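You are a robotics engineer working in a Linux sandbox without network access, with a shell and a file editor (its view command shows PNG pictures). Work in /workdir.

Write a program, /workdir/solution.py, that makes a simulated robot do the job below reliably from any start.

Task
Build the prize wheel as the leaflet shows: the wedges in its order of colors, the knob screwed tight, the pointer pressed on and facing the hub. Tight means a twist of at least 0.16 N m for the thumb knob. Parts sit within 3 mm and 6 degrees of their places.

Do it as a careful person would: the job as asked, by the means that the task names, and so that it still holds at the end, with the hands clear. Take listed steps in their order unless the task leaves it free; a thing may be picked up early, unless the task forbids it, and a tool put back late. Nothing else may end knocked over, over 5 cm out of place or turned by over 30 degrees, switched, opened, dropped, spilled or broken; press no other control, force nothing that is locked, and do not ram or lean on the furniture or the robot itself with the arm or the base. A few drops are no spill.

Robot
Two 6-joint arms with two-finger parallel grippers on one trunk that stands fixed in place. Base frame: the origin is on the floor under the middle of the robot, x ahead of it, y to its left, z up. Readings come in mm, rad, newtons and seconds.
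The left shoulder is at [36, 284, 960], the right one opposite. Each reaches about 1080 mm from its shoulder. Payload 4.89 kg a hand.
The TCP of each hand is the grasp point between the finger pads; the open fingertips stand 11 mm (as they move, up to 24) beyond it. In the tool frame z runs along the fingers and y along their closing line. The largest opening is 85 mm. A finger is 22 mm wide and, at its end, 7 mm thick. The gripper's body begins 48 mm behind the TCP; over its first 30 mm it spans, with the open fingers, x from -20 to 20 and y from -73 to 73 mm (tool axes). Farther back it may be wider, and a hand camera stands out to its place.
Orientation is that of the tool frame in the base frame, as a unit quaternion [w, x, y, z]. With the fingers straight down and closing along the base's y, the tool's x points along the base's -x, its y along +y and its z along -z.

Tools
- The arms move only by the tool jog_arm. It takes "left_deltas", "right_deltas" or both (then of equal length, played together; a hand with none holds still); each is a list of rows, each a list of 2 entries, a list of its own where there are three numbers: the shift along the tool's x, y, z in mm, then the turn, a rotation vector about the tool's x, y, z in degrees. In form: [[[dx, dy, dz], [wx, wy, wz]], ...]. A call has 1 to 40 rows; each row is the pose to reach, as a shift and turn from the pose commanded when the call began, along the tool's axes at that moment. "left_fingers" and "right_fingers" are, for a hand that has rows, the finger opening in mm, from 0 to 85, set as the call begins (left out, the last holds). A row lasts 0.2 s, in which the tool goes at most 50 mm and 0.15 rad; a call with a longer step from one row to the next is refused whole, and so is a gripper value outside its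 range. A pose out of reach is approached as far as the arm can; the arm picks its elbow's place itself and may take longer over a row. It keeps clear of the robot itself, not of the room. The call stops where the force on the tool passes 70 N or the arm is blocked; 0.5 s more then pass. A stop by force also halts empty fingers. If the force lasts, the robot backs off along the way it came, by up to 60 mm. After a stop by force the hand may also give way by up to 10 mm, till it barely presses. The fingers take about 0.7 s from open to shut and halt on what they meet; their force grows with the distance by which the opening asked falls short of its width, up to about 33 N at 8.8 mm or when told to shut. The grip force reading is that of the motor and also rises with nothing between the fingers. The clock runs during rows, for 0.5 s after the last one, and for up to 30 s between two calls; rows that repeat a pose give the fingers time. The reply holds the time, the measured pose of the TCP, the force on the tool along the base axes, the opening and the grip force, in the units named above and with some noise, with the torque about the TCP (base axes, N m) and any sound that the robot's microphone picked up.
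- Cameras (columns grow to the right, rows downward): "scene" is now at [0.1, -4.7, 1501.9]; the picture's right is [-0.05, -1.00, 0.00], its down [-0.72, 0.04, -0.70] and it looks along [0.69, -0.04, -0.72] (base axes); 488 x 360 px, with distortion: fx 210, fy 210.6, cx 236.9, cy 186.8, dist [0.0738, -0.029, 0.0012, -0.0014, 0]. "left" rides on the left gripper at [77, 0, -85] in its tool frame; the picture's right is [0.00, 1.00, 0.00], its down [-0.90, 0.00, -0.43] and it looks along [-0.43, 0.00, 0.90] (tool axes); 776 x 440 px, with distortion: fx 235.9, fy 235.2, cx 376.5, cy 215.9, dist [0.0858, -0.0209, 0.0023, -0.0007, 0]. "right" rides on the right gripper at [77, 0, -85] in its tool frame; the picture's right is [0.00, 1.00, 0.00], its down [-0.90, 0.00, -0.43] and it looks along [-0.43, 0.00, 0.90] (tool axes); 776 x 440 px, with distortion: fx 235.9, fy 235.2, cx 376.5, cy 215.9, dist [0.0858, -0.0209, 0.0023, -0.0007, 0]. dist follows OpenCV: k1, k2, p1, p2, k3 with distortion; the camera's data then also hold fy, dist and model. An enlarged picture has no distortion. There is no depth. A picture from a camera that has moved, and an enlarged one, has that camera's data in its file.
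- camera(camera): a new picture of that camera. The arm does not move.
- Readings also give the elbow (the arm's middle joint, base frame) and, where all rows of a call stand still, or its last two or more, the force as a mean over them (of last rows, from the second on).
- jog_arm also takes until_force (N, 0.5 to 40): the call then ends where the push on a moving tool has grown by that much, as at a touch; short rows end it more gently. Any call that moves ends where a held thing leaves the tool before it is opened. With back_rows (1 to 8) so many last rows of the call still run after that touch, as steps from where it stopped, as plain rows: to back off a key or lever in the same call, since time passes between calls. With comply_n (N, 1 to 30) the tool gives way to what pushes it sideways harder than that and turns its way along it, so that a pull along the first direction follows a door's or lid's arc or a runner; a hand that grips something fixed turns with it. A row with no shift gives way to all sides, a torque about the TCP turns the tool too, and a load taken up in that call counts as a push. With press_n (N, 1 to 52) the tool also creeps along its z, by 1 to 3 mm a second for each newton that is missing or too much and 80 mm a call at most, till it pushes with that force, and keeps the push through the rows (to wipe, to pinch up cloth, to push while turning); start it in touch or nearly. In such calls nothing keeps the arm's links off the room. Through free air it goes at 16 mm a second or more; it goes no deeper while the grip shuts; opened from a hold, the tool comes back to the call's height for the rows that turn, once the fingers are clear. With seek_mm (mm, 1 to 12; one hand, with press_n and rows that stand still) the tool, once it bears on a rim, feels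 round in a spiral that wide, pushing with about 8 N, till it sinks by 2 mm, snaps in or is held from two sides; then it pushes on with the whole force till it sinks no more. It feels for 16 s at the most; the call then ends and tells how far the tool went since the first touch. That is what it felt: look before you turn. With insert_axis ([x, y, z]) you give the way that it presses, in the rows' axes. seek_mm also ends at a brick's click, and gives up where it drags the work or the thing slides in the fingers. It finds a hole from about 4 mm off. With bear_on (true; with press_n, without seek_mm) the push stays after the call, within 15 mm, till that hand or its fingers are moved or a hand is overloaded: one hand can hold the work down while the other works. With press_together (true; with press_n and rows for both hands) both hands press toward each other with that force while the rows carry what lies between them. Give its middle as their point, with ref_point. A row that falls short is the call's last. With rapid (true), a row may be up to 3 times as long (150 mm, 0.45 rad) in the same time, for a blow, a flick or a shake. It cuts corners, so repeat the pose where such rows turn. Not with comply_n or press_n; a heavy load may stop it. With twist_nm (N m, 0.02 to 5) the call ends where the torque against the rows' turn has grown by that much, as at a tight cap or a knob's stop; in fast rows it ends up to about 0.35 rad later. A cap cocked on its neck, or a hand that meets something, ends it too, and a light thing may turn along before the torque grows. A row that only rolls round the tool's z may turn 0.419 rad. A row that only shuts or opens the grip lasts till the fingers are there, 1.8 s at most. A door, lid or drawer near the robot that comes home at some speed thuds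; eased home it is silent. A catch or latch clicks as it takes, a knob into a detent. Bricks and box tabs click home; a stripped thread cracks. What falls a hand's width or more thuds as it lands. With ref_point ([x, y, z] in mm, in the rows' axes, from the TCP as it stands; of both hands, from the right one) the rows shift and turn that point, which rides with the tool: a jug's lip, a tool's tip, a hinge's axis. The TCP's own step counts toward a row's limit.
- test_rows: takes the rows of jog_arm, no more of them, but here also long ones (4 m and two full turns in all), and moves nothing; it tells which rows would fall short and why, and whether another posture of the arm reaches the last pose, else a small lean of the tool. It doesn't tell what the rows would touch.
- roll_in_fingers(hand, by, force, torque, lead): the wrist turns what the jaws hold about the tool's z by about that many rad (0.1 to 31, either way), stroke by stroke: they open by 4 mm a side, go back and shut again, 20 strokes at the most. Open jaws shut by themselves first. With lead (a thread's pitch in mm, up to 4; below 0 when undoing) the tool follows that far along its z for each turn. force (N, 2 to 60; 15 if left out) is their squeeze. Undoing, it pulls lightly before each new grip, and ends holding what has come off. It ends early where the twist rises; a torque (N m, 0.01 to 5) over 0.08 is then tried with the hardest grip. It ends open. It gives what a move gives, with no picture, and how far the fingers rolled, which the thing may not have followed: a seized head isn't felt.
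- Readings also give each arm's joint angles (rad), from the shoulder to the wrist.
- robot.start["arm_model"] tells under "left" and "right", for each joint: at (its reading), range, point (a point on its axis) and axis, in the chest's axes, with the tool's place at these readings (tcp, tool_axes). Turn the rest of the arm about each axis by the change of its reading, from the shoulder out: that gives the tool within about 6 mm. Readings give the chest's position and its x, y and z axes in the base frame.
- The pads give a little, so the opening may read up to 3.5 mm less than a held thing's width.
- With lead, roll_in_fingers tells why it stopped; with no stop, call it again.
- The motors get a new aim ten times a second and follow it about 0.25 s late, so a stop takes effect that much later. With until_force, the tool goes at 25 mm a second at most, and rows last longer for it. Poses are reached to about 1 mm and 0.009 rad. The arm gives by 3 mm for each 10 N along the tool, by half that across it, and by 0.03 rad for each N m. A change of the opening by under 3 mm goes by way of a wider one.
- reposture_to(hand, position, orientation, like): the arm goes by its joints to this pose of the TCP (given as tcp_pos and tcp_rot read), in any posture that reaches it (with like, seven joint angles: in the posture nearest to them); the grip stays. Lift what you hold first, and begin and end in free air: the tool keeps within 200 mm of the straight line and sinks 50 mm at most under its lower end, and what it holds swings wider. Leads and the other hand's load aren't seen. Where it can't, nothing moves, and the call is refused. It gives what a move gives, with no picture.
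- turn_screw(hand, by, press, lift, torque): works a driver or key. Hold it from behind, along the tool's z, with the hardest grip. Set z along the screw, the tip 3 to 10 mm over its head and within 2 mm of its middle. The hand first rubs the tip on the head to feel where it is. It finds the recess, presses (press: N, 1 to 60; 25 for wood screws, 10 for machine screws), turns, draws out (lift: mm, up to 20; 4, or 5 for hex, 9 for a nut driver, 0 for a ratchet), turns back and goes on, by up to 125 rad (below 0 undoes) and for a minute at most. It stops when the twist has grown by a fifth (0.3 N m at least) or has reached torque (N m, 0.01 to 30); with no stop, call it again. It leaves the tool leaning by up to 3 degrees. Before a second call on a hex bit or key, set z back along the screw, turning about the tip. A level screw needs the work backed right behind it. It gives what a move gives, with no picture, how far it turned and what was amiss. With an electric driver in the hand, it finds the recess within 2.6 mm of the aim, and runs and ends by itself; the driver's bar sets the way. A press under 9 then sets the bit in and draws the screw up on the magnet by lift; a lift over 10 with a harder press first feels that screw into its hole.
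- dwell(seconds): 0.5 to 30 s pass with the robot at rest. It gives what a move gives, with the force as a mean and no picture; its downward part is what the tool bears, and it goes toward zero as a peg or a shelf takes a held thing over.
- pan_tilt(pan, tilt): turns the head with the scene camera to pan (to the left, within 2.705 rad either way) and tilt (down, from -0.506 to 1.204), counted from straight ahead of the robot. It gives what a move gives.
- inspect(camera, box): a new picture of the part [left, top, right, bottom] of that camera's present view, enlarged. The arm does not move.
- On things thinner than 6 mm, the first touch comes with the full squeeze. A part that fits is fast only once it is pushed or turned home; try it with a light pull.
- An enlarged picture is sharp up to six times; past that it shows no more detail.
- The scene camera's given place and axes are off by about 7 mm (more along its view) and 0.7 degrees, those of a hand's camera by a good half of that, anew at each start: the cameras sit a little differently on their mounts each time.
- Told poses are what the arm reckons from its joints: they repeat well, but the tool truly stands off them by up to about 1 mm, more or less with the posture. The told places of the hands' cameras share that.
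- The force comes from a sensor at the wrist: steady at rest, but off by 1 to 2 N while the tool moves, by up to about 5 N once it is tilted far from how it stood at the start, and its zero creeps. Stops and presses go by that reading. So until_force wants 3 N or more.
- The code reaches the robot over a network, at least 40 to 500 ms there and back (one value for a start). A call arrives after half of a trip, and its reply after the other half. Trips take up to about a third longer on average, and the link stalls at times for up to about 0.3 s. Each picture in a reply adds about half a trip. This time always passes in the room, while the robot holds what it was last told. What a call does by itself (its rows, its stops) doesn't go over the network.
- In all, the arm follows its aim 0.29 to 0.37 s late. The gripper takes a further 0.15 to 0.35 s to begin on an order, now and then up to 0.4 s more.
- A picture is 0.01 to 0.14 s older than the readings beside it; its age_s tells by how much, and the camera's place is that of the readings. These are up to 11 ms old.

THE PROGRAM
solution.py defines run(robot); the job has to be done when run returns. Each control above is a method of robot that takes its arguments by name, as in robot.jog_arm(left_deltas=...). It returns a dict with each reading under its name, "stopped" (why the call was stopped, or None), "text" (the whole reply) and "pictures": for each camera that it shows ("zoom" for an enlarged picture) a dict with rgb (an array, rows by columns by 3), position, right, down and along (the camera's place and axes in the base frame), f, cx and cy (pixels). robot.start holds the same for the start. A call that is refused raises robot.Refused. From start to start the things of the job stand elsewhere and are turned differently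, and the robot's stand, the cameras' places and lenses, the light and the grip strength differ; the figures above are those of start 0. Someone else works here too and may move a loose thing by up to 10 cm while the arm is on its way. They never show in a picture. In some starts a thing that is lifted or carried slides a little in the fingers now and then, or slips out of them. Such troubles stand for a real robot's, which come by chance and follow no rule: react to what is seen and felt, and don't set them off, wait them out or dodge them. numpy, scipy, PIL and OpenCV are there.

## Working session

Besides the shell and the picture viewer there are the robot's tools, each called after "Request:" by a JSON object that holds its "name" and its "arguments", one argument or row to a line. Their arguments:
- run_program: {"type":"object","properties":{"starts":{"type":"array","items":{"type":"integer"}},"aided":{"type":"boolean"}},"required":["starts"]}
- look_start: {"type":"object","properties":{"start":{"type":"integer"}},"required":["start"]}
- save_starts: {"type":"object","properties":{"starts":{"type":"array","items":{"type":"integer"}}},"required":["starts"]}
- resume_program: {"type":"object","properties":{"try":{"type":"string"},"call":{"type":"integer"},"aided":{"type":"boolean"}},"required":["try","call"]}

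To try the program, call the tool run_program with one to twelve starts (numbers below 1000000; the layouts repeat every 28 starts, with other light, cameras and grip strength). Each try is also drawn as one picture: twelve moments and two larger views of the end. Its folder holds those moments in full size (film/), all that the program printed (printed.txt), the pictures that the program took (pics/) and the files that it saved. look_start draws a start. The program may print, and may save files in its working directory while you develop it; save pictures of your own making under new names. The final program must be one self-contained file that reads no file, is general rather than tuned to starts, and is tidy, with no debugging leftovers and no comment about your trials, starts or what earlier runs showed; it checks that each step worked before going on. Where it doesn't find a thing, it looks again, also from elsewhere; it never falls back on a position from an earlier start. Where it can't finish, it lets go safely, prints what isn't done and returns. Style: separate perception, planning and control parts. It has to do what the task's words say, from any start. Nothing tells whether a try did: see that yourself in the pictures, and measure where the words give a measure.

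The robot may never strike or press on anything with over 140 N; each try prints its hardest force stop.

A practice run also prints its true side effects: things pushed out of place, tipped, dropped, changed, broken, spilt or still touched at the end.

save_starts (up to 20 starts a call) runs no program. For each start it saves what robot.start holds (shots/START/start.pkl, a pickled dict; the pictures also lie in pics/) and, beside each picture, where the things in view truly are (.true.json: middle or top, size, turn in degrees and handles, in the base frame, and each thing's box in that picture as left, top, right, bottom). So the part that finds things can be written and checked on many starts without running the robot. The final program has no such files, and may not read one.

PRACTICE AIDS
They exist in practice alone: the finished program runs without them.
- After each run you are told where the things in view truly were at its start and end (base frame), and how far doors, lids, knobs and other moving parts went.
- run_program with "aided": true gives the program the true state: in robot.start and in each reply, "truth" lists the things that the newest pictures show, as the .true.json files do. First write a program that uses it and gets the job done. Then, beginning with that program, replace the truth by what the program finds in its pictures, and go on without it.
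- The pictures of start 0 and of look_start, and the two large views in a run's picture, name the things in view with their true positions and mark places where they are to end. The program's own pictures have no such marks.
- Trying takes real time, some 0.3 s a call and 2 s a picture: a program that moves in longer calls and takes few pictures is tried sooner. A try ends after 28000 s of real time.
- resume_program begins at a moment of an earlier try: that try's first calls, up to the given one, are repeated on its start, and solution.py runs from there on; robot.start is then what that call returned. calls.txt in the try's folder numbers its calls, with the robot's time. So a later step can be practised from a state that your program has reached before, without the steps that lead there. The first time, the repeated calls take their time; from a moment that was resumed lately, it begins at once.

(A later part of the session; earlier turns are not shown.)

```bash
cd /workdir && wc -l src/*.py dev/*.py && cat build.py && cat src/10_geometry.py src/20_kit.py
```

```text
   185 src/10_geometry.py
   216 src/20_kit.py
   181 src/30_view.py
   253 src/40_find.py
   274 src/60_plan.py
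   270 src/70_arm.py
   211 src/80_build.py
    44 dev/base.py
    16 dev/c1.py
     9 dev/c2.py
    25 dev/e1.py
    37 dev/e2.py
    36 dev/e2b.py
    32 dev/e3.py
    21 dev/e4.py
     5 dev/edit.py
    88 dev/hook.py
    11 dev/l1.py
    15 dev/m0.py
    36 dev/m1.py
    69 dev/m2.py
     7 dev/m3.py
    35 dev/p1.py
     8 dev/p2.py
    12 dev/s1.py
    16 dev/s2.py
    19 dev/t1.py
    20 dev/t2.py
    11 dev/t3.py
    28 dev/t4.py
    18 dev/util.py
  2208 total
"""python3 build.py [final | dev [state.pkl] [extra.py]]"""
import sys,glob,base64,zlib
s=''.join(open(f).read() for f in sorted(glob.glob('/workdir/src/*.py')))
if sys.argv[1]=='dev':
    s+=open('/workdir/dev/hook.py').read()
    for a in sys.argv[2:]:
        s+='\nRESUME = %r\n'%base64.b64encode(zlib.compress(open(a,'rb').read())) if a.endswith('.pkl') else open(a).read()
open('/workdir/solution.py','w').write(s); compile(s,'solution.py','exec'); print(s.count('\n'),'lines')
import copy
import functools
import itertools
from dataclasses import dataclass

import cv2
import numpy as np
from numpy.linalg import inv, norm
from scipy.optimize import least_squares, linear_sum_assignment
from scipy.spatial import KDTree
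from scipy.spatial.transform import Rotation

# ======================================================================
# Geometry. Poses are 4 x 4 matrices; lengths are in mm, angles in degrees.
# ======================================================================

UP = np.array([0.0, 0.0, 1.0])


def pose(position=(0, 0, 0), rotation=np.eye(3)):
    matrix = np.eye(4)
    matrix[:3, :3], matrix[:3, 3] = rotation, position
    return matrix


def shift(x=0.0, y=0.0, z=0.0):
    return pose((x, y, z))


def turn(x=0.0, y=0.0, z=0.0):
    return pose(rotation=Rotation.from_rotvec([x, y, z], degrees=True).as_matrix())


def motion(step):
    """The pose for six numbers: a shift and a rotation vector."""
    return shift(*step[:3]) @ turn(*step[3:])


def step_of(matrix):
    return np.r_[matrix[:3, 3], Rotation.from_matrix(matrix[:3, :3]).as_rotvec(degrees=True)]


def upright(x, y, z, yaw=0.0):
    return shift(x, y, z) @ turn(z=yaw)


def apply(matrix, points):
    return np.asarray(points, float) @ matrix[:3, :3].T + matrix[:3, 3]


def bearing(vector):
    return np.degrees(np.arctan2(vector[1], vector[0]))


def direction(angle):
    return np.stack([np.cos(np.radians(angle)), np.sin(np.radians(angle))], axis=-1)


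def yaw_of(matrix):
    return bearing(matrix[:2, 0])


def tilt_of(matrix):
    return np.degrees(np.arccos(np.clip(matrix[2, 2], -1, 1)))


def wrap(angle, period=360.0):
    return (angle + period / 2) % period - period / 2


def raised(matrix, height):
    return shift(z=height) @ matrix


def apart(first, second):
    """Level distance between two poses."""
    return norm(first[:2, 3] - second[:2, 3])


def unit(vectors):
    return vectors / np.maximum(norm(vectors, axis=-1, keepdims=True), 1e-9)


def at_height(points, z):
    return np.c_[points, np.full(len(points), float(z))]


def widened(points, margin):
    return (points[:, None] + at_height(circle(margin, 8), 0)).reshape(-1, 3)


def circle(radius, corners=48):
    return radius * direction(np.arange(corners) * 360 / corners)


def rectangle(length, width):
    return np.array([[1, 1], [-1, 1], [-1, -1], [1, -1]]) * [length / 2, width / 2]


class Shape:
    """Points on the edges of a thing, and convex solids that may hide them.

    An edge row holds a point, the tangent, the normals of the two faces that meet
    there, the radius of the rounding and a weight. A solid is a list of planes.
    """

    def __init__(self, edges=np.zeros((0, 14)), solids=()):
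        self.edges, self.solids = edges, list(solids)

    def __add__(self, other):
        return Shape(np.vstack([self.edges, other.edges]), self.solids + other.solids)

    @property
    def points(self):
        return self.edges[:, :3]

    def moved(self, matrix, weight=1.0):
        edges = self.edges.copy()
        edges[:, :12] = (edges[:, :12].reshape(-1, 3) @ matrix[:3, :3].T).reshape(-1, 12)
        edges[:, :3] += matrix[:3, 3]
        edges[:, 13] *= weight
        return Shape(edges, [planes @ inv(matrix) for planes in self.solids])

    def seen_from(self, eye, screens=()):
        """Points, tangents and weights of the edges that show from the eye."""
        point, tangent, face_a, face_b = (self.edges[:, k:k + 3] for k in (0, 3, 6, 9))
        rounding, weight = self.edges[:, 12], self.edges[:, 13]
        ray = eye - point
        front_a, front_b = (face_a * ray).sum(1) > 0, (face_b * ray).sum(1) > 0
        outline = front_a ^ front_b
        keep = outline | (front_a & front_b & (rounding == 0))
        outward = unit(np.cross(tangent, ray))
        outward *= np.sign((outward * (face_a + face_b)).sum(1))[:, None]
        point = point + rounding[:, None] * (outward - face_a - face_b)
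        index = np.flatnonzero(keep)
        for planes in [*self.solids, *screens]:
            index = index[~crosses(self.points[index], eye, planes)]
        return point[index], tangent[index], (weight * np.where(outline, 1.0, 0.6))[index]


def crosses(points, eye, planes):
    """Which of the sight lines from the points to the eye pass through a convex solid."""
    outside = points @ planes[:, :3].T + planes[:, 3] + 0.05
    rate = (eye - points) @ planes[:, :3].T
    rate[np.abs(rate) < 1e-9] = 1e-9
    at = -outside / rate
    enter = np.where(rate < 0, at, 0.0).max(1, initial=0.0)
    leave = np.where(rate > 0, at, 1.0).min(1, initial=1.0)
    return enter < leave


def sides(polygon):
    """Starts, spans and outward normals of the sides of an anticlockwise polygon."""
    span = np.roll(polygon, -1, axis=0) - polygon
    return polygon, span, unit(span[:, ::-1] * [1, -1])


def loop(polygon, z, facing=1, rounding=0.0, weight=1.0, spacing=2.5):
    """The level edge between a polygon's walls and its top (facing 1) or its foot (-1)."""
    rows = []
    for start, span, normal in zip(*sides(polygon)):
        count = max(1, round(norm(span) / spacing))
        for share in (np.arange(count) + 0.5) / count:
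            rows.append([*(start + share * span), z, *unit(span), 0, *normal, 0,
                         0, 0, facing, rounding, weight])
    return Shape(np.array(rows))


def solid(polygon, low, high):
    start, _, normal = sides(polygon)
    walls = np.c_[at_height(normal, 0), -(normal * start).sum(1)]
    return Shape(solids=[np.vstack([walls, [0, 0, 1, -high], [0, 0, -1, low]])])


def prism(polygon, low, high, rounding=0.0, foot=0.4, spacing=2.5):
    """An upright prism; foot weighs its lower edges, which shadows blur."""
    _, _, normals = sides(polygon)
    corners = [[*corner, z, *UP, *before, 0, *after, 0, max(rounding, 1e-3), foot]
               for corner, before, after in zip(polygon, np.roll(normals, 1, axis=0), normals)
               for z in np.arange(low + 2, high - 1, spacing)]
    return (loop(polygon, high, 1, rounding, 1.0, spacing)
            + loop(polygon, low, -1, rounding, foot, spacing)
            + Shape(np.array(corners).reshape(-1, 14)) + solid(polygon, low, high))


# ======================================================================
# The kit. A part's origin lies on its underside, below the place where it is gripped.
# ======================================================================

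TABLE_Z = 740.0
BOARD_TOP, AXLE_SHOULDER, AXLE_TOP = 20.0, 64.5, 75.7
POST_X, POST_TOP = 124.0, 40.0
POCKET_FLOOR, RIB_TOP, PEG_CIRCLE = 6.0, 10.0, 83.0
SECTOR = 45.0
THREAD_PITCH = 1.25

# The middle of the leaflet's face, from the middle of its foot: x to the right, y up the page.
SHEET_SIZE = (420, 298)
SHEET = turn(z=-90) @ turn(x=60) @ shift(y=SHEET_SIZE[1] / 2)

TABLE_COLOUR = (170, 195, 175)
WEDGE_COLOURS = {
    "red": (205, 55, 50), "orange": (235, 125, 40), "yellow": (240, 205, 50),
    "green": (45, 150, 70), "blue": (40, 90, 190), "purple": (125, 60, 175),
    "white": (235, 235, 230), "black": (45, 45, 48),
}


@dataclass(eq=False)
class Kind:
    """What is known of one sort of part."""
    shape: Shape
    plan: Shape             # level edges by which it is searched for
    footprint: np.ndarray
    period: float           # the turn after which it looks the same; 0 if round
    faces: tuple = ()       # patches of points that show its colour
    width: float = 0.0      # between the fingers
    tip_height: float = 0.0  # of the fingertips when it is gripped
    entry: float = 0.0      # how far it slides from first touch to its seat
    grips: tuple = tuple(range(-180, 180, 15))  # headings at which it can be gripped

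    @property
    def height(self):
        return self.shape.points[:, 2].max()

    @property
    def radius(self):
        return norm(self.footprint, axis=1).max()

    @property
    def corners(self):
        return np.vstack([at_height(self.footprint, z) for z in (0, self.height)])

    def twin(self, place, like):
        """Of the poses that look the same as the place, the one turned most like the other."""
        angle = yaw_of(inv(place) @ like)
        return place @ turn(z=angle - wrap(angle, self.period or 1e-6))


def hole(radius, z, weight=1.0):
    return loop(circle(radius, 24)[::-1], z, weight=weight)


def make_stand():
    board = rectangle(250, 210) + [20, 0]
    axle = (loop(circle(3, 24), AXLE_TOP) + loop(circle(6, 24), AXLE_SHOULDER - 0.9)
            + solid(circle(4, 12), AXLE_SHOULDER, AXLE_TOP - 1)
            + solid(circle(6, 12), BOARD_TOP, AXLE_SHOULDER - 1))
    post = rectangle(11.3, 11.3) + [POST_X, 0]
    shape = (prism(board, 0, BOARD_TOP, rounding=2.5, spacing=6) + axle
             + loop(post, POST_TOP, spacing=1.5) + solid(post, BOARD_TOP, POST_TOP))
    return Kind(shape, loop(board, BOARD_TOP - 1), board, 360)


def make_collar():
    rim = circle(25)
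    shape = prism(rim, 0.8, 9.2) + hole(6.35, 9.2)
    return Kind(shape, loop(rim, 9.2) + hole(6.5, 9.2), circle(25, 16), 0,
                (at_height(circle(16), 10),), width=50, tip_height=1.5, entry=AXLE_TOP - BOARD_TOP)


def make_disc():
    rib = loop(rectangle(66, 2.9) + [58, 0], RIB_TOP, spacing=4)
    rib.edges = rib.edges[np.abs(rib.edges[:, 3]) > 0.5]
    plan = loop(circle(100, 96), RIB_TOP, spacing=9) + loop(circle(95, 96)[::-1], RIB_TOP, spacing=9)
    for k in range(8):
        plan += rib.moved(turn(z=SECTOR * (k + 0.5)))
    hub = loop(circle(20), 27) + solid(circle(20, 24), POCKET_FLOOR, 27) + hole(6.2, 28, 0.5)
    return Kind(plan + hub + solid(circle(100, 32), 0, RIB_TOP), plan, circle(100, 24), SECTOR,
                width=40, tip_height=13, entry=AXLE_TOP - BOARD_TOP - 10)


def make_wedge():
    arc = 94.4 * direction(np.linspace(-21.2, 21.2, 9))
    plate = np.vstack([[[22.7, 7.1], [22.7, -7.1]], arc]) - [PEG_CIRCLE, 0]
    shape = prism(plate, 0, 8, spacing=2) + prism(circle(6, 16), 8, 26, rounding=1, foot=0.1)
    blank = np.vstack([r * direction(np.array([-17, -13, 13, 17])) for r in range(56, 91, 5)])
    peg = np.vstack([at_height(circle(1.5, 6), z) for z in (12, 14, 16)])
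    return Kind(shape, loop(plate, 8), plate, 360, (at_height(blank - [PEG_CIRCLE, 0], 8), peg),
                width=12, tip_height=10, entry=RIB_TOP - POCKET_FLOOR)


def make_cover():
    shape = prism(circle(29), 0, 16.3) + loop(circle(27.3), 18, weight=0.5) + hole(6.33, 18)
    return Kind(shape, loop(circle(28.5), 17.5) + hole(6.33, 17.5), circle(29, 16), 0,
                (at_height(circle(18), 18),), width=58, tip_height=4, entry=AXLE_TOP - 45)


def make_knob():
    angles = np.arange(64) * 360 / 64
    lobes = direction(angles) * (15.9 + 0.8 * np.cos(np.radians(8 * angles)))[:, None]
    shape = (loop(lobes, 25.6, 1, 1.0) + loop(lobes, 12, -1, 1.0, 0.6)
             + solid(circle(15, 16), 12, 25))
    return Kind(shape, loop(lobes, 22), circle(17, 16), SECTOR, (at_height(circle(8), 26),),
                width=32, tip_height=11, entry=AXLE_TOP - AXLE_SHOULDER,
                grips=tuple(SECTOR * np.arange(-3.5, 4)))


def make_pointer():
    nose = np.array([[-12, 10.7], [-45.7, 0], [-12, -10.7]])
    outline = np.vstack([nose, [[12, -12], [12, 12]]])
    beak = prism(nose, 46.7, 51.7, foot=1.0)
    beak.edges = beak.edges[beak.edges[:, 0] < -12.5]
    shape = prism(rectangle(24, 24), 0, 52, rounding=1.5, foot=0.8) + beak
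    return Kind(shape, loop(outline, 51.5), outline, 360, (at_height(circle(7), 52),),
                width=24, tip_height=30, entry=POST_TOP - BOARD_TOP, grips=(0, 180))


def make_leaflet():
    sheet = rectangle(*SHEET_SIZE)
    shape = (loop(sheet, 0, spacing=10) + solid(sheet, -60, 0)).moved(SHEET)
    return Kind(shape, shape, rectangle(170, SHEET_SIZE[0]) + [85, 0], 360)


LEAFLET = make_leaflet()
STAND, COLLAR, DISC, WEDGE = make_stand(), make_collar(), make_disc(), make_wedge()
COVER, KNOB, POINTER = make_cover(), make_knob(), make_pointer()

# Where the parts belong, in the stand's frame.
SEATS = {COLLAR: shift(z=BOARD_TOP), DISC: shift(z=BOARD_TOP + 10), COVER: shift(z=45),
         KNOB: shift(z=AXLE_SHOULDER), POINTER: shift(POST_X, 0, BOARD_TOP)}


@dataclass(eq=False)
class Part:
    name: str
    kind: Kind
    colour: tuple = None
    place: np.ndarray = None
    fitted: bool = False

    @property
    def corners(self):
        return apply(self.place, self.kind.corners)

    @property
    def solids(self):
        into_part = inv(self.place)
        return [planes @ into_part for planes in self.kind.shape.solids]


def solids_of(things):
    return [planes for thing in things for planes in thing.solids]


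def shape_of(things, frame):
    return sum((thing.kind.shape.moved(inv(frame) @ thing.place) for thing in things), Shape())


class Bench:
    """What is known of the things on the table. A place of None is an unknown place."""

    def __init__(self):
        self.leaflet, self.stand = Part("leaflet", LEAFLET), Part("stand", STAND)
        self.collar, self.disc = Part("collar", COLLAR, (240, 238, 222)), Part("disc", DISC)
        self.wedges = [Part(f"{name} wedge", WEDGE, paint) for name, paint in WEDGE_COLOURS.items()]
        self.cover = Part("hub cover", COVER, (185, 130, 20))
        self.knob = Part("knob", KNOB, (40, 40, 40))
        self.pointer = Part("pointer", POINTER, (225, 50, 40))
        self.pockets = {}   # the bearing of each wedge's pocket on the disc
        self.area = None    # the polygon of table on which the kit was laid out

    @property
    def parts(self):
        """The parts in the order of the leaflet's steps."""
        return [self.collar, self.disc, *self.wedges, self.cover, self.knob, self.pointer]

    @property
    def loose(self):
        return [part for part in self.parts if not part.fitted]

    @property
    def assembly(self):
        return [self.stand] + [part for part in self.parts if part.fitted]

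    @property
    def wheel(self):
        return [part for part in (self.disc, *self.wedges, self.cover) if part.fitted]

    def all_but(self, *others):
        return [thing for thing in (self.leaflet, self.stand, *self.parts)
                if thing.place is not None and thing not in others]

    def seat(self, part):
        if part.kind is WEDGE:
            return self.disc.place @ turn(z=self.pockets[part]) @ shift(PEG_CIRCLE, 0, POCKET_FLOOR)
        return self.stand.place @ SEATS[part.kind]

    def move_stand(self, place):
        change = place @ inv(self.stand.place)
        for thing in self.assembly:
            thing.place = change @ thing.place

    def move_wheel(self, place):
        self.move_stand(shift(*(place - self.disc.place)[:2, 3]) @ self.stand.place)
        self.disc.place = upright(*self.disc.place[:3, 3], yaw_of(place))
        for wedge in self.wedges:
            if wedge.fitted:
                wedge.place = self.seat(wedge)
```

```bash
cd /workdir && cat src/30_view.py src/40_find.py
```

```text
# ======================================================================
# Perception
# ======================================================================

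PIXEL_CENTRE = 0.5


def sample(image, pixels):
    """Bilinear samples of an image at a two-dimensional array of pixels."""
    return cv2.remap(image, pixels.astype(np.float32), None, cv2.INTER_LINEAR,
                     borderMode=cv2.BORDER_REPLICATE)


def gradients(image, blur):
    smooth = cv2.GaussianBlur(image, (0, 0), blur)
    return (cv2.Sobel(smooth, cv2.CV_32F, 1, 0, scale=1 / 8),
            cv2.Sobel(smooth, cv2.CV_32F, 0, 1, scale=1 / 8))


def told_pose(picture):
    axes = np.column_stack([picture[key] for key in ("right", "down", "along")])
    return pose(picture["position"], Rotation.from_matrix(axes).as_matrix())


class Lens:
    """Maps points in a camera's own frame to pixels."""

    def __init__(self, picture):
        self.focal = np.array([picture["f"], picture.get("fy", picture["f"])])
        self.centre = np.array([picture["cx"], picture["cy"]]) - PIXEL_CENTRE
        self.dist = picture.get("dist", np.zeros(5))
        self.size = np.array(picture["rgb"].shape[1::-1])

    def project(self, points):
        flat = points[..., :2] / np.maximum(points[..., 2:], 1e-3)
        x, y = np.moveaxis(flat, -1, 0)
        k1, k2, p1, p2, k3 = self.dist
        r2 = np.minimum(x * x + y * y, 1.1 * norm(self.size / 2 / self.focal) ** 2)
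        radial = 1 + r2 * (k1 + r2 * (k2 + r2 * k3))
        u, v = np.clip(x, -3, 3), np.clip(y, -3, 3)
        bent = np.stack([x * radial + 2 * p1 * u * v + p2 * (r2 + 2 * u * u),
                         y * radial + 2 * p2 * u * v + p1 * (r2 + 2 * v * v)], axis=-1)
        return bent * self.focal + self.centre

    def covers(self, pixels, margin=2):
        return ((pixels > margin) & (pixels < self.size - 1 - margin)).all(axis=-1)


class View:
    """A picture with its camera.

    mount corrects the told pose and balance the colours; screens are solids in the way.
    """

    def __init__(self, picture, mount=np.eye(4), balance=np.ones(3)):
        self.lens, self.told = Lens(picture), told_pose(picture)
        self.mount, self.balance, self.screens = mount, balance, []
        self.image = np.asarray(picture["rgb"], np.float32)
        self.slopes = gradients(self.image, 0.8)
        self.grain = max(float(np.median(norm(self.slopes[0], axis=2))), 0.3)

    @property
    def pose(self):
        return self.told @ self.mount

    def behind(self, solids):
        view = copy.copy(self)
        view.screens = self.screens + solids
        return view

    def project(self, points, mount=None):
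        camera = self.pose if mount is None else self.told @ mount
        return self.lens.project(apply(inv(camera), points))

    def shows(self, points):
        shown = self.lens.covers(self.project(points))
        for planes in self.screens:
            shown &= ~crosses(points, self.pose[:3, 3], planes)
        return shown

    def colours(self, points):
        """The colours at those of the points that show."""
        return sample(self.image, self.project(points)[None])[0][self.shows(points)] * self.balance


@dataclass
class Matches:
    """Edge points of a shape, paired with edges in a picture."""
    view: View
    points: np.ndarray
    pixels: np.ndarray
    normals: np.ndarray
    weights: np.ndarray
    found: np.ndarray
    px_per_mm: float

    def misses(self, place, mount=None):
        pixels = self.view.project(apply(place, self.points), mount)
        return ((pixels - self.pixels) * self.normals).sum(1)

    def residuals(self, place, scale, mount=None):
        """Misses in pixels, with those far beyond the scale flattened."""
        miss = self.misses(place, mount) / scale
        return self.found * np.sign(miss) * scale * np.sqrt(self.weights * np.log1p(miss ** 2))

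    def support(self, place, mount=None):
        """The share of the shape's edges that the picture confirms."""
        near = np.abs(self.misses(place, mount)) < max(1.0, 0.5 * self.px_per_mm)
        return (self.weights * (near & self.found)).sum() / max(self.weights.sum(), 12.0)


def match_edges(view, shape, place, reach):
    """Pairs each visible edge point with a strong edge within about reach mm of it."""
    eye = apply(inv(place), view.pose[:3, 3])
    points, tangents, weights = shape.seen_from(eye, [planes @ place for planes in view.screens])
    pixels = view.project(apply(place, points))
    inside = view.lens.covers(pixels, 4)
    points, tangents, weights, pixels = (a[inside] for a in (points, tangents, weights, pixels))
    along = unit(view.project(apply(place, points + 0.1 * tangents)) - pixels)
    normals = along[:, ::-1] * [1, -1]
    px_per_mm = view.lens.focal[0] / norm(eye)
    if len(points) == 0:
        return Matches(view, points, pixels, normals, weights, np.zeros(0, bool), px_per_mm)

    span = max(reach * px_per_mm, 2.0)
    offsets = np.arange(-np.ceil(span) - 0.5, np.ceil(span) + 0.6, 0.5)
    line = pixels[:, None] + offsets[:, None] * normals[:, None]
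    slope_x, slope_y = (sum(sample(slope, line + k * along[:, None]) for k in (-1.5, 0, 1.5)) / 3
                        for slope in view.slopes)
    across, lengthwise = (norm(slope_x * way[:, None, :1] + slope_y * way[:, None, 1:], axis=2)
                          for way in (normals, along))
    before, middle, after = across[:, :-2], across[:, 1:-1], across[:, 2:]
    peak = ((middle >= before) & (middle > after) & (middle > 2.5 * view.grain)
            & (middle > 2 * lengthwise[:, 1:-1]))
    merit = peak * middle ** 0.7 * np.exp(-1.2 * (offsets[1:-1] / span) ** 2)
    best = np.arange(len(points)), merit.argmax(1)
    bend = np.minimum(before[best] - 2 * middle[best] + after[best], -1e-6)
    offset = offsets[1:-1][best[1]] + np.clip(0.25 * (before[best] - after[best]) / bend, -0.5, 0.5)
    return Matches(view, points, pixels + offset[:, None] * normals, normals, weights,
                   merit[best] > 0, px_per_mm)


LYING = np.array([30, 30, 0, 0, 0, 30.0])
ANY_WAY = np.array([30, 30, 15, 5, 5, 30.0])


def fit(view, shape, guess, spread=LYING, reaches=(3, 2, 1.2, 0.7)):
    """Refines a pose on the edges in the view. Gives the pose and its support.

    spread tells how far the guess may be off, along and about the shape's own axes.
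    """
    free = spread > 0

    def place_for(values):
        step = np.zeros(6)
        step[free] = values
        return guess @ motion(step)

    def residuals(values, matches, reach):
        scale = max(0.5, 0.3 * reach * matches.px_per_mm)
        return np.r_[matches.residuals(place_for(values), scale), 2 * values / spread[free]]

    values = np.zeros(free.sum())
    for reach in reaches:
        matches = match_edges(view, shape, place_for(values), reach)
        values = least_squares(residuals, values, args=(matches, reach), method="lm", max_nfev=40).x
    place = place_for(values)
    return place, match_edges(view, shape, place, 0.7).support(place)


def measure(view, shape, expected):
    """Fits a pose freely, but keeps the expected height and tilt where they differ by mere noise."""
    place, _ = fit(view, shape, expected, ANY_WAY, (4, 3, 2, 1.2, 0.7))
    step, spread = step_of(inv(expected) @ place), ANY_WAY.copy()
    if norm(step[3:5]) < 2:
        spread[3:5] = 0
        if abs(step[2]) < 1.5:
            spread[2] = 0
    return fit(view, shape, expected @ motion(step * (spread > 0)), spread, (2, 1.2, 0.7))


def edge_field(view, centre, half, z, cell):
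    """The view laid onto a level plane, as edge directions of about unit strength.

    The angles are doubled, so that it doesn't matter which side of an edge is brighter.
    """
    steps = np.arange(-half, half + cell, cell)
    grid = np.stack(np.meshgrid(centre[0] + steps, centre[1] + steps, [z]), axis=-1)[:, :, 0]
    pixels = view.project(grid)
    px_per_cell = cell * view.lens.focal[0] / norm([*centre, z] - view.pose[:3, 3])
    flat = sample(cv2.GaussianBlur(view.image, (0, 0), max(0.3, 0.4 * px_per_cell)), pixels)
    dx, dy = gradients(flat, 0.8)
    xx, yy, xy = (dx * dx).sum(2), (dy * dy).sum(2), (dx * dy).sum(2)
    floor = (1.5 + 0.02 * cv2.blur(flat.mean(2), (15, 15))) ** 2
    field = np.dstack([xx - yy, 2 * xy]) * (view.lens.covers(pixels) / (xx + yy + floor))[..., None]
    return grid, cv2.GaussianBlur(field.astype(np.float32), (0, 0), 0.6)


def outline_hits(view, kind, centre, reach, count, z=TABLE_Z):
    """The poses within reach of the centre where a kind's plan shows best, each with its clarity."""
    cell = float(np.clip(kind.radius / 40, 1.0, 1.6 if kind is DISC else 3.0))
    size = int(kind.radius / cell) + 2
    grid, field = edge_field(view, centre, reach + size * cell, z + kind.plan.points[0, 2], cell)
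    best = best_yaw = -1.0
    for yaw in np.arange(0, kind.period or 1, np.clip(240 / kind.radius, 2, 9)):
        edges = kind.plan.moved(turn(z=yaw)).edges
        column, row = np.round(edges[:, :2].T / cell).astype(int) + size
        pattern = np.zeros((2 * size + 1, 2 * size + 1, 2), np.float32)
        np.add.at(pattern, (row, column), direction(2 * bearing(edges[:, 6:8].T)) / len(edges))
        score = cv2.matchTemplate(field, pattern, cv2.TM_CCORR)
        best_yaw, best = np.where(score > best, yaw, best_yaw), np.maximum(score, best)
    hits = []
    while len(hits) < count and best.max() > 0.2:
        row, column = np.unravel_index(best.argmax(), best.shape)
        place = upright(*grid[row + size, column + size, :2], z, best_yaw[row, column])
        if view.shows(apply(place, kind.plan.points)).mean() > 0.5:
            hits.append((place, float(best[row, column])))
        cv2.circle(best, (int(column), int(row)), max(size // 2, 8), -1.0, -1)
    return [(right_way_round(view, place) if kind is STAND else place, clarity)
            for place, clarity in hits]


def both_ways(stand):
    return stand, stand @ upright(2 * STAND.footprint[:, 0].mean(), 0, 0, 180)


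def right_way_round(view, place):
    """The stand's board looks the same both ways; its axle and post do not."""
    contrast = cv2.dilate(norm(np.dstack(view.slopes), axis=2), np.ones((5, 5)))
    fittings = STAND.shape.points[STAND.shape.points[:, 2] > BOARD_TOP + 1]
    return max(both_ways(place),
               key=lambda way: sample(contrast, view.project(apply(way, fittings))[None]).mean())


# How a paint may look on a top face and on a side: its range of brightness, and the most glare.
LIGHTINGS = (((0.45, 1.7), 250), ((0.3, 1.3), 50))


def dimmed(colours):
    """Over-bright colours brought down to 255, with their hue kept."""
    return colours * 255 / np.maximum(colours.max(-1, keepdims=True), 255)


@functools.cache
def looks_of(paint, gains, glare):
    gain, haze = np.meshgrid(np.linspace(*gains, 20), np.arange(0, glare + 1, 12))
    looks = ((gain.reshape(-1, 1) * paint) ** 1.5 + haze.reshape(-1, 1) ** 1.5) ** (1 / 1.5)
    return KDTree(dimmed(looks))


def paint_miss(colours, paint, gains, glare):
    """How far colours lie from the nearest look of a paint."""
    return looks_of(paint, gains, glare).query(dimmed(colours))[0]


def colour_doubt(view, part, place):
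    """How unlike the part's paint the view is at that place, and how much more like a rival's."""
    faces = [view.colours(apply(place, points)) for points in part.kind.faces]
    paints = [part.colour, *(WEDGE_COLOURS.values() if part.kind is WEDGE else ())]
    misses = [[paint_miss(np.median(colours, axis=0), paint, *lighting) for paint in paints]
              for colours, lighting in zip(faces, LIGHTINGS) if len(colours)]
    if not misses:
        return 0.1
    misses = np.mean(misses, axis=0)
    return misses[0] / 150 + (misses[0] - misses.min()) / 30


def colour_balance(view, centre):
    """The gains that give the table around a point its known colour."""
    around = np.vstack([circle(radius) + centre for radius in range(120, 300, 15)])
    return TABLE_COLOUR / np.median(view.colours(at_height(around, TABLE_Z)), axis=0)


@dataclass(eq=False)
class Sighting:
    view: View
    place: np.ndarray
    support: float
    clarity: float = 1.0

    @property
    def merit(self):
        return self.support * self.clarity

    def doubt(self, part):
        """Below zero where this may well be the part."""
        return colour_doubt(self.view, part, self.place) + 0.2 - self.merit

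    def on_table(self, kind):
        """The place, slid along the line of sight till it stands on the table."""
        middle = kind.plan.points.mean(0)
        eye, seen = self.view.pose[:3, 3], apply(self.place, middle)
        point = eye + (seen - eye) * (TABLE_Z + middle[2] - eye[2]) / (seen[2] - eye[2])
        return upright(*point, yaw_of(self.place)) @ shift(*-middle)


def search(view, kind, centre, reach, count, z=TABLE_Z):
    """Sightings of things of one kind that stand upright near a point."""
    spread = ANY_WAY * [1, 1, 1, 0.3, 0.3, 1]
    reaches = (max(kind.radius / 20, 3), max(kind.radius / 35, 2), 1.2, 0.7)
    return [Sighting(view, *fit(view, kind.shape, place, spread, reaches), clarity)
            for place, clarity in outline_hits(view, kind, centre, reach, count, z)]


def assign(parts, sightings):
    """Pairs parts of one kind with their sightings; parts without one are left out."""
    def middle(sighting):
        return apply(sighting.on_table(kind), kind.plan.points.mean(0))

    kind, distinct = parts[0].kind, []
    for sighting in sorted(sightings, key=lambda sighting: -sighting.merit):
        if all(norm(middle(sighting) - middle(other)) > 35 for other in distinct):
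            distinct.append(sighting)
    doubts = np.array([[min(sighting.doubt(part), 0) for sighting in distinct] for part in parts])
    return {parts[row]: distinct[column] for row, column in zip(*linear_sum_assignment(doubts))
            if doubts[row, column] < 0}


def find_parts(patches, parts):
    """Sightings of the parts that lie on the table, in views that come with their middles."""
    found = {}
    for kind in dict.fromkeys(part.kind for part in parts):
        alike = [part for part in parts if part.kind is kind]
        count = {STAND: 1, DISC: 1, WEDGE: 10}.get(kind, 4)
        found |= assign(alike, [sighting for view, centre in patches
                                for sighting in search(view, kind, centre, 330, count)])
    return found


def recognise(view, part, reach, heights):
    """The best sighting of the part near its last place, or None."""
    def doubt(sighting):
        return sighting.doubt(part)

    best = Sighting(view, *measure(view, part.kind.shape, part.place))
    if best.support < 0.8 or doubt(best) > -0.35:
        hits = [hit for z in heights
                for hit in outline_hits(view, part.kind, part.place[:2, 3], reach, 6, z)]
        hits.sort(key=lambda hit: colour_doubt(view, part, hit[0]) - hit[1])
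        best = min([best] + [Sighting(view, *measure(view, part.kind.shape, place))
                             for place, _ in hits[:2 + len(heights)]], key=doubt)
    best.place = part.kind.twin(best.place, part.place)
    return best if best.support > 0.6 and doubt(best) < -0.2 else None


def recognise_group(view, group):
    """The pose and support of the first of several things that move as one."""
    base, shape = group[0], shape_of(group, group[0].place)

    def doubt(place):
        change = place @ inv(base.place)
        return (sum(colour_doubt(view, thing, change @ thing.place) for thing in group[1:])
                + abs(yaw_of(change)) / 1000)

    hits = outline_hits(view, base.kind, base.place[:2, 3], 110, 1, base.place[2, 3])
    guesses = [min((place @ turn(z=angle) for angle in np.arange(0, 360, base.kind.period)), key=doubt)
               for place in [base.place] + [place for place, _ in hits]]
    best = fit(view, shape, guesses[0], reaches=(5, 3, 2, 1.2, 0.7))
    for guess in guesses[1:]:
        if norm(step_of(inv(best[0]) @ guess)) > 2:
            other = fit(view, shape, guess)
            best = other if other[1] > best[1] + 0.2 else best
    return best


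def calibrate(sightings, known=()):
    """A camera's mount from (part, sighting) pairs, given that the parts lie on the table.

    Gives the mount, the parts' places and the worst loss of support. Known parts stay put.
    """
    parts = list(dict.fromkeys(part for part, _ in sightings))
    pairings = [(part, match_edges(seen.view, part.kind.shape,
                                   part.kind.twin(seen.place, part.place), 0.7))
                for part, seen in sightings]
    spread = np.r_[10, 10, 15, 1, 1, 1, np.repeat([0.1 if p in known else 100 for p in parts], 3)]

    def unpack(values):
        steps = zip(parts, values[6:].reshape(-1, 3))
        return motion(values[:6]), {p: p.place @ upright(x, y, 0, yaw) for p, (x, y, yaw) in steps}

    def residuals(values, scale):
        mount, places = unpack(values)
        misses = [matches.residuals(places[part], scale, mount) for part, matches in pairings]
        return np.concatenate(misses + [2 * values / spread])

    values = np.zeros(len(spread))
    for scale in (100, 1):
        values = least_squares(residuals, values, args=(scale,), max_nfev=15).x
    mount, places = unpack(values)
    loss = max(seen.support - matches.support(places[part], mount)
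               for (part, matches), (_, seen) in zip(pairings, sightings) if part in (known or parts))
    return mount, places, loss


def find_leaflet(view, stand):
    """The pose of the white sheet behind the stand, or None."""
    pale = cv2.GaussianBlur((view.image * view.balance).min(2).astype(np.float32), (0, 0), 1.5)
    border = loop(rectangle(*SHEET_SIZE), 0, spacing=50).moved(SHEET).edges
    feet = np.array(list(itertools.product(range(80, 400, 7), range(-220, 221, 7)))) + stand[:2, 3]
    options = []
    for yaw in range(-30, 31, 3):
        inside, outside = (
            sample(pale, view.project(at_height(feet, TABLE_Z)[:, None]
                                      + apply(turn(z=yaw), border[:, :3] + out * border[:, 6:9])))
            for out in (-4, 5))
        contrast = np.tanh((inside - outside) / 60).mean(1)
        options.append((contrast.max(), *feet[contrast.argmax()], TABLE_Z, yaw))
    contrast, *best = max(options)
    return upright(*best) if contrast > 0.3 else None


def read_leaflet(view, place, wedges):
    """The bearing of each wedge in the leaflet's view from above, with the pointer at 0; or None."""
    across, up = (np.arange(-size / 2, size / 2, 1.5) for size in SHEET_SIZE)
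    grid = np.stack(np.meshgrid(across, up, [0.0]), axis=-1)[:, :, 0]
    page = sample(view.image, view.project(apply(place @ SHEET, grid)))
    page *= 245 / np.percentile(page, 75, axis=(0, 1))
    misses = np.minimum([paint_miss(page, wedge.colour, (0.65, 1.15), 40) for wedge in wedges], 100)
    options = []
    for radius in (11, 14, 18):     # of the ring of samples, in the page's cells
        by_sector = np.zeros((8, *misses.shape), np.float32)
        for k, side, scale in itertools.product(range(8), (-10, 0, 10), (0.85, 1.15)):
            right, above = np.round(radius * scale * direction(SECTOR * k + side)).astype(int)
            by_sector[k] += np.roll(misses, (-above, -right), axis=(1, 2)) / 6
        total = by_sector.min(0).sum(0)
        row, column = np.unravel_index(total.argmin(), total.shape)
        options.append((total.min(), by_sector[:, :, row, column].copy()))
    table = min(options, key=lambda option: option[0])[1]
    sectors, colours = linear_sum_assignment(table)
    if table[sectors, colours].max() > 45 or (table.argmin(1) != colours).sum() > 1:
        return None
    return {wedges[colour]: SECTOR * sector for sector, colour in zip(sectors, colours)}
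```

```bash
cd /workdir && cat src/60_plan.py
```

```text
# ======================================================================
# Planning
# ======================================================================

SIDES = {"left": 1, "right": -1}
ARM_BASE = np.array([60.0, 420.0, 960.0])
ARM_SPAN, WRIST_OFFSET, WRIST_LINK, HAND_LENGTH = 812.0, 134.0, 100.0, 242.0
ROLL_LIMIT = 172.0
CEILING = TABLE_Z + 140     # an arm must be able to lift its tool so high over any grasp
LEANS = (0, 5, 10, 15, 20, 25, 30, 35, 40, 45, 50, -5, -10, -15, -20, -25)


class Setback(Exception):
    """A step did not work out."""


def base_of(side):
    return ARM_BASE * [1, SIDES[side], 1]


def tool_pose(position, heading=0.0, lean=0.0):
    """Fingers down with the camera behind them, then tipped so that they point ahead by lean."""
    return shift(*position) @ turn(z=heading) @ turn(y=180 - lean)


def rest_pose(side):
    return tool_pose([380, 380 * SIDES[side], 1170])


def fingertip(gap):
    """How far the fingertips stand beyond the TCP at this opening."""
    return np.sqrt(57.15 ** 2 - (gap / 2 - 5.4) ** 2) - 32.85


def posture(side, tools):
    """For tool poses: the stretch that the arm has to spare, and the angle of its last joint."""
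    along = tools[..., :3, 2]
    wrist = tools[..., :3, 3] - HAND_LENGTH * along - base_of(side)
    swing = np.arcsin(WRIST_OFFSET / np.maximum(norm(wrist[..., :2], axis=-1), WRIST_OFFSET))
    pan = np.arctan2(wrist[..., 1], wrist[..., 0]) + SIDES[side] * swing
    across = np.stack([-np.sin(pan), np.cos(pan), np.zeros_like(pan)], axis=-1)
    link = unit(np.cross(along, across))
    stretch = norm(wrist - WRIST_LINK * link + SIDES[side] * WRIST_OFFSET * across, axis=-1)
    ahead = -tools[..., :3, 0]
    roll = np.arctan2((np.cross(link, ahead) * along).sum(-1), (link * ahead).sum(-1))
    return ARM_SPAN - stretch, np.degrees(roll)


def within_reach(side, tools, margin=0.0):
    spare, roll = posture(side, tools)
    return (spare > margin) & (np.abs(roll) < ROLL_LIMIT - margin)


def hand_balls(gap):
    """Balls (x, y, z, radius) in the tool frame that cover a hand opened by this much."""
    tip = fingertip(gap)
    finger = [[x, gap / 2 + 4, tip - back, 4] for x in (-7, 0, 7) for back in (4, 10)]
    finger += [[x, gap / 2 + 8, tip - back, 8] for x in (-4, 4) for back in (20, 30)]
    finger += [[0, gap / 2 + 16, tip - 46, 15], [0, gap / 2 + 16, tip - 64, 19], [0, 45, -68, 22]]
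    body = [[0, 0, -100, 42], [0, 0, -150, 48], [0, 0, -230, 65],
            [50, 0, -112, 26], [84, 0, -100, 34]]
    return np.vstack([finger, np.multiply(finger, [1, -1, 1, 1]), body])


def load_balls(kind, hold):
    """Points in the tool frame, as balls, that cover a held part."""
    points = np.vstack([kind.corners * [scale, scale, 1] for scale in (1, 0.6, 0.2)])
    return np.c_[apply(hold, points), np.ones(len(points))]


def keeps_clear(tools, balls, things, margin):
    """For tool poses: whether the balls miss all the things, with a margin to their sides."""
    centres = np.einsum("nij,kj->nki", tools[:, :3, :3], balls[:, :3]) + tools[:, None, :3, 3]
    radii = np.broadcast_to(balls[:, 3], centres.shape[:2])
    touch = np.zeros(radii.shape, bool)
    for thing in things:
        corners, extra = thing.corners, (radii + margin)[..., None]
        near = ((centres > corners.min(0) - extra) & (centres < corners.max(0) + extra)).all(-1)
        for planes in thing.solids:
            walls = margin * (np.abs(planes[:, 2]) < 0.9)
            outside = (centres[near] @ planes[:, :3].T + planes[:, 3] - walls).max(1)
            touch[near] |= outside < radii[near]
    return ~touch.any(1)


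def opening_for(kind):
    return kind.width + 16


def hover_for(kind):
    """How far over a grasp the hand stops to look."""
    return kind.height - kind.tip_height + 25


@functools.cache
def grasps_of(kind):
    """Tool poses in the part's frame, by lean and heading."""
    def grasp(lean, heading):
        angle = np.radians(lean)
        pad_height = kind.tip_height + 10 * np.cos(angle) + 11 * abs(np.sin(angle))
        return tool_pose([0, 0, pad_height], heading, lean) @ shift(z=10 - fingertip(kind.width))

    return np.array([[grasp(lean, heading) for heading in kind.grips] for lean in LEANS])


def grasp_costs(bench, part, place):
    """How awkward each grasp of the part at this place is, by arm, lean and heading."""
    tools = place @ grasps_of(part.kind)
    lifted = tools.copy()
    lifted[..., 2, 3] = CEILING
    costs = []
    for side, outward in SIDES.items():
        spare, roll = posture(side, lifted)
        wrist_y = tools[..., 1, 3] - HAND_LENGTH * tools[..., 1, 2]
        overhang = outward * wrist_y - (outward * np.r_[bench.area[:, 1], place[1, 3]]).max()
        cost = np.abs(roll) / 60 + np.maximum(25 - spare, 0) / 5 + np.maximum(overhang, 0)
        able = within_reach(side, tools, 5) & within_reach(side, lifted, 5)
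        costs.append(np.where(able, cost, np.inf))
    costs = np.array(costs)
    able = np.isfinite(costs).any(0)
    balls = np.vstack([hand_balls(part.kind.width), hand_balls(opening_for(part.kind))])
    for margin, penalty in ((14, 4), (7, 12), (2, np.inf)):
        clear = keeps_clear(tools[able], balls, bench.all_but(part), margin)
        costs[:, able] += np.where(clear, 0, penalty)
    return costs + np.abs(LEANS)[:, None] / 2


@dataclass
class Move:
    """One arm carries a part to a goal in one grasp."""
    side: str
    grasp: np.ndarray
    goal: np.ndarray
    cost: float


def best_move(kind, pick_costs, goal, goal_costs):
    """The cheapest grasp that serves at both ends; the goal may turn by the part's symmetry."""
    grips = np.array(kind.grips)
    twist = grips - grips[:, None]
    alike = np.abs(wrap(twist, kind.period or 1)) < 0.1
    hidden = np.abs(grips)[:, None] / 25 * (kind is WEDGE)
    total = np.where(alike, pick_costs[..., None] + goal_costs[..., None, :] + hidden, np.inf)
    arm, lean, pick, put = np.unravel_index(total.argmin(), total.shape)
    return Move(list(SIDES)[arm], grasps_of(kind)[lean, pick], goal @ turn(z=twist[pick, put]),
                total.min())


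def free_spots(bench, part):
    """Points on the table where the part has room whichever way it is turned."""
    def depth(point, polygon):
        return cv2.pointPolygonTest(cv2.convexHull(np.float32(polygon)), point, True)

    outlines = [thing.corners[:, :2] for thing in bench.all_but(part)]
    room = max(part.kind.radius + 12, opening_for(part.kind) / 2 + 25)
    grid = itertools.product(*(np.arange(axis.min(), axis.max(), 15.0) for axis in bench.area.T))
    return np.array([point for point in grid if depth(point, bench.area) > part.kind.radius / 2
                     and all(depth(point, outline) < -room for outline in outlines)]).reshape(-1, 2)


def stopovers(bench, part, towards, count):
    """Poses for setting the part down, on the spots nearest to a point."""
    spots = free_spots(bench, part)
    for _ in range(count):
        if len(spots):
            spot = spots[norm(spots - towards, axis=1).argmin()]
            spots = spots[norm(spots - spot, axis=1) > 70]
            yield from (upright(*spot, TABLE_Z, yaw) for yaw in range(0, 360, 30))


def plan_move(bench, part):
    """The move to the part's seat or, where no grasp does for that, to a stopover."""
    seat = bench.seat(part)
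    pick_costs, seat_costs = (grasp_costs(bench, part, place) for place in (part.place, seat))
    move = best_move(part.kind, pick_costs, seat, seat_costs)
    best_cost = move.cost - 60
    if best_cost > 0:
        handy = [bench.area[:, 0].min(), part.place[1, 3] / 3]
        for stop in stopovers(bench, part, handy, 6):
            stop_costs = grasp_costs(bench, part, stop)
            first = best_move(part.kind, pick_costs, stop, stop_costs)
            cost = first.cost + best_move(part.kind, stop_costs, seat, seat_costs).cost
            if cost < best_cost:
                move, best_cost = first, cost
    if not np.isfinite(best_cost):
        raise Setback("no grasp gets it to its seat")
    return move


def plan_set_down(bench, side, part, hold):
    """A free place near by for a part that is held already."""
    balls = hand_balls(opening_for(part.kind))
    for place in sorted(stopovers(bench, part, part.place[:2, 3], 12),
                        key=lambda place: norm(step_of(inv(part.place) @ place))):
        tools = np.array([raised(place @ inv(hold), height) for height in (0, 100)])
        if within_reach(side, tools, 5).all() and keeps_clear(tools, balls, bench.all_but(part), 7).all():
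            return place
    raise Setback("there is no room to set it down")


def plan_stroke(bench, knob):
    """The grasp from which an arm can turn the knob farthest clockwise."""
    strokes = []
    for side, by_lean in zip(SIDES, grasp_costs(bench, knob, knob.place)):
        for grasps, costs in zip(grasps_of(KNOB), by_lean):
            clockwise = np.argsort(posture(side, knob.place @ grasps)[1])
            for able, run in itertools.groupby(clockwise, np.isfinite(costs).take):
                first, *rest = run
                if able and rest:
                    angle = SECTOR * len(rest)
                    strokes.append(Move(side, grasps[first], knob.place @ turn(z=-angle),
                                        costs[rest].max() - angle / 5))
    if not strokes:
        raise Setback("no arm can turn it")
    return min(strokes, key=lambda stroke: stroke.cost)


def plan_lookout(bench, side, point, distance, swivel=0, lean=0):
    """A pose that points the hand at a point from a distance, leaning by as much more as it must."""
    heading, balls = bearing(point - base_of(side)), hand_balls(85)
    for back, more in itertools.product((0, 40, 80, 160), range(0, 55 - lean, 5)):
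        tool = tool_pose(point, heading, lean + more) @ shift(z=-distance - back) @ turn(z=swivel)
        tools = np.array([raised(tool, height) for height in (-15, 0, 40)])
        if within_reach(side, tools, 5).all() and keeps_clear(tools, balls, bench.all_but(), 30).all():
            return tool
    raise Setback("no hand can look there")


def glide(side, start, end, stride=45):
    """Tool poses from start to end, one for each row; the hand turns the way its wrist allows."""
    def coordinates(tool):
        axis = np.cross(-UP, tool[:3, 2])
        tip = unit(axis) * np.degrees(np.arctan2(norm(axis), -tool[2, 2]))
        heading = bearing(-(turn(*-tip) @ tool)[:2, 0])
        roll = posture(side, tool)[1]
        return np.r_[tool[:3, 3], tip, wrap(heading + roll) - roll]

    first = coordinates(start)
    change = coordinates(end) - first
    rows = max(norm(change[:3]) / stride, 1.1 * norm(change[3:]) / 8, 0.1)
    pace = np.r_[0.5, np.ones(int(np.ceil(rows)) - 1), 0.5]
    return [shift(*at[:3]) @ turn(*at[3:6]) @ tool_pose([0, 0, 0], at[6])
            for at in first + np.outer(np.cumsum(pace) / pace.sum(), change)]


def helix(tool, axis, angle, stride):
    """Tool poses that follow a knob through a clockwise angle on its thread."""
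    angles = np.linspace(0, angle, int(np.ceil(abs(angle) / stride)) + 1)[1:]
    return [axis @ upright(0, 0, -THREAD_PITCH * at / 360, -at) @ inv(axis) @ tool for at in angles]


def plan_route(side, start, end, balls, things):
    """Tool poses that rise, cross over the things and sink to the end."""
    def lifted(tool, z):
        return raised(tool, max(z - tool[2, 3], 0))

    lowest = min(start[2, 3], end[2, 3])
    for margin, retreat, z in itertools.product(
            (25, 10, 2), (0, 60, 150, 300), np.arange(lowest, max(lowest, CEILING) + 60, 8)):
        up, over = lifted(start, z), lifted(end, z)
        crossing = glide(side, up, over)
        if retreat:
            middle = crossing[(len(crossing) - 1) // 2]
            middle = shift(*retreat * unit((base_of(side) - middle[:3, 3])[:2])) @ middle
            crossing = glide(side, up, middle) + glide(side, middle, over)
        tools = np.array([up, *crossing])
        sagging = raised(np.vstack([tools, (tools[1:] + tools[:-1]) / 2]), -min(margin, 8))
        if within_reach(side, tools[1:]).all() and keeps_clear(sagging, balls, things, margin).all():
            rise = glide(side, start, up) + [up] if z > start[2, 3] + 1 else []
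            sink = [over] + glide(side, over, end) if z > end[2, 3] + 1 else []
            return rise + crossing + sink + [end]
    raise Setback("there is no clear way for the hand")
```

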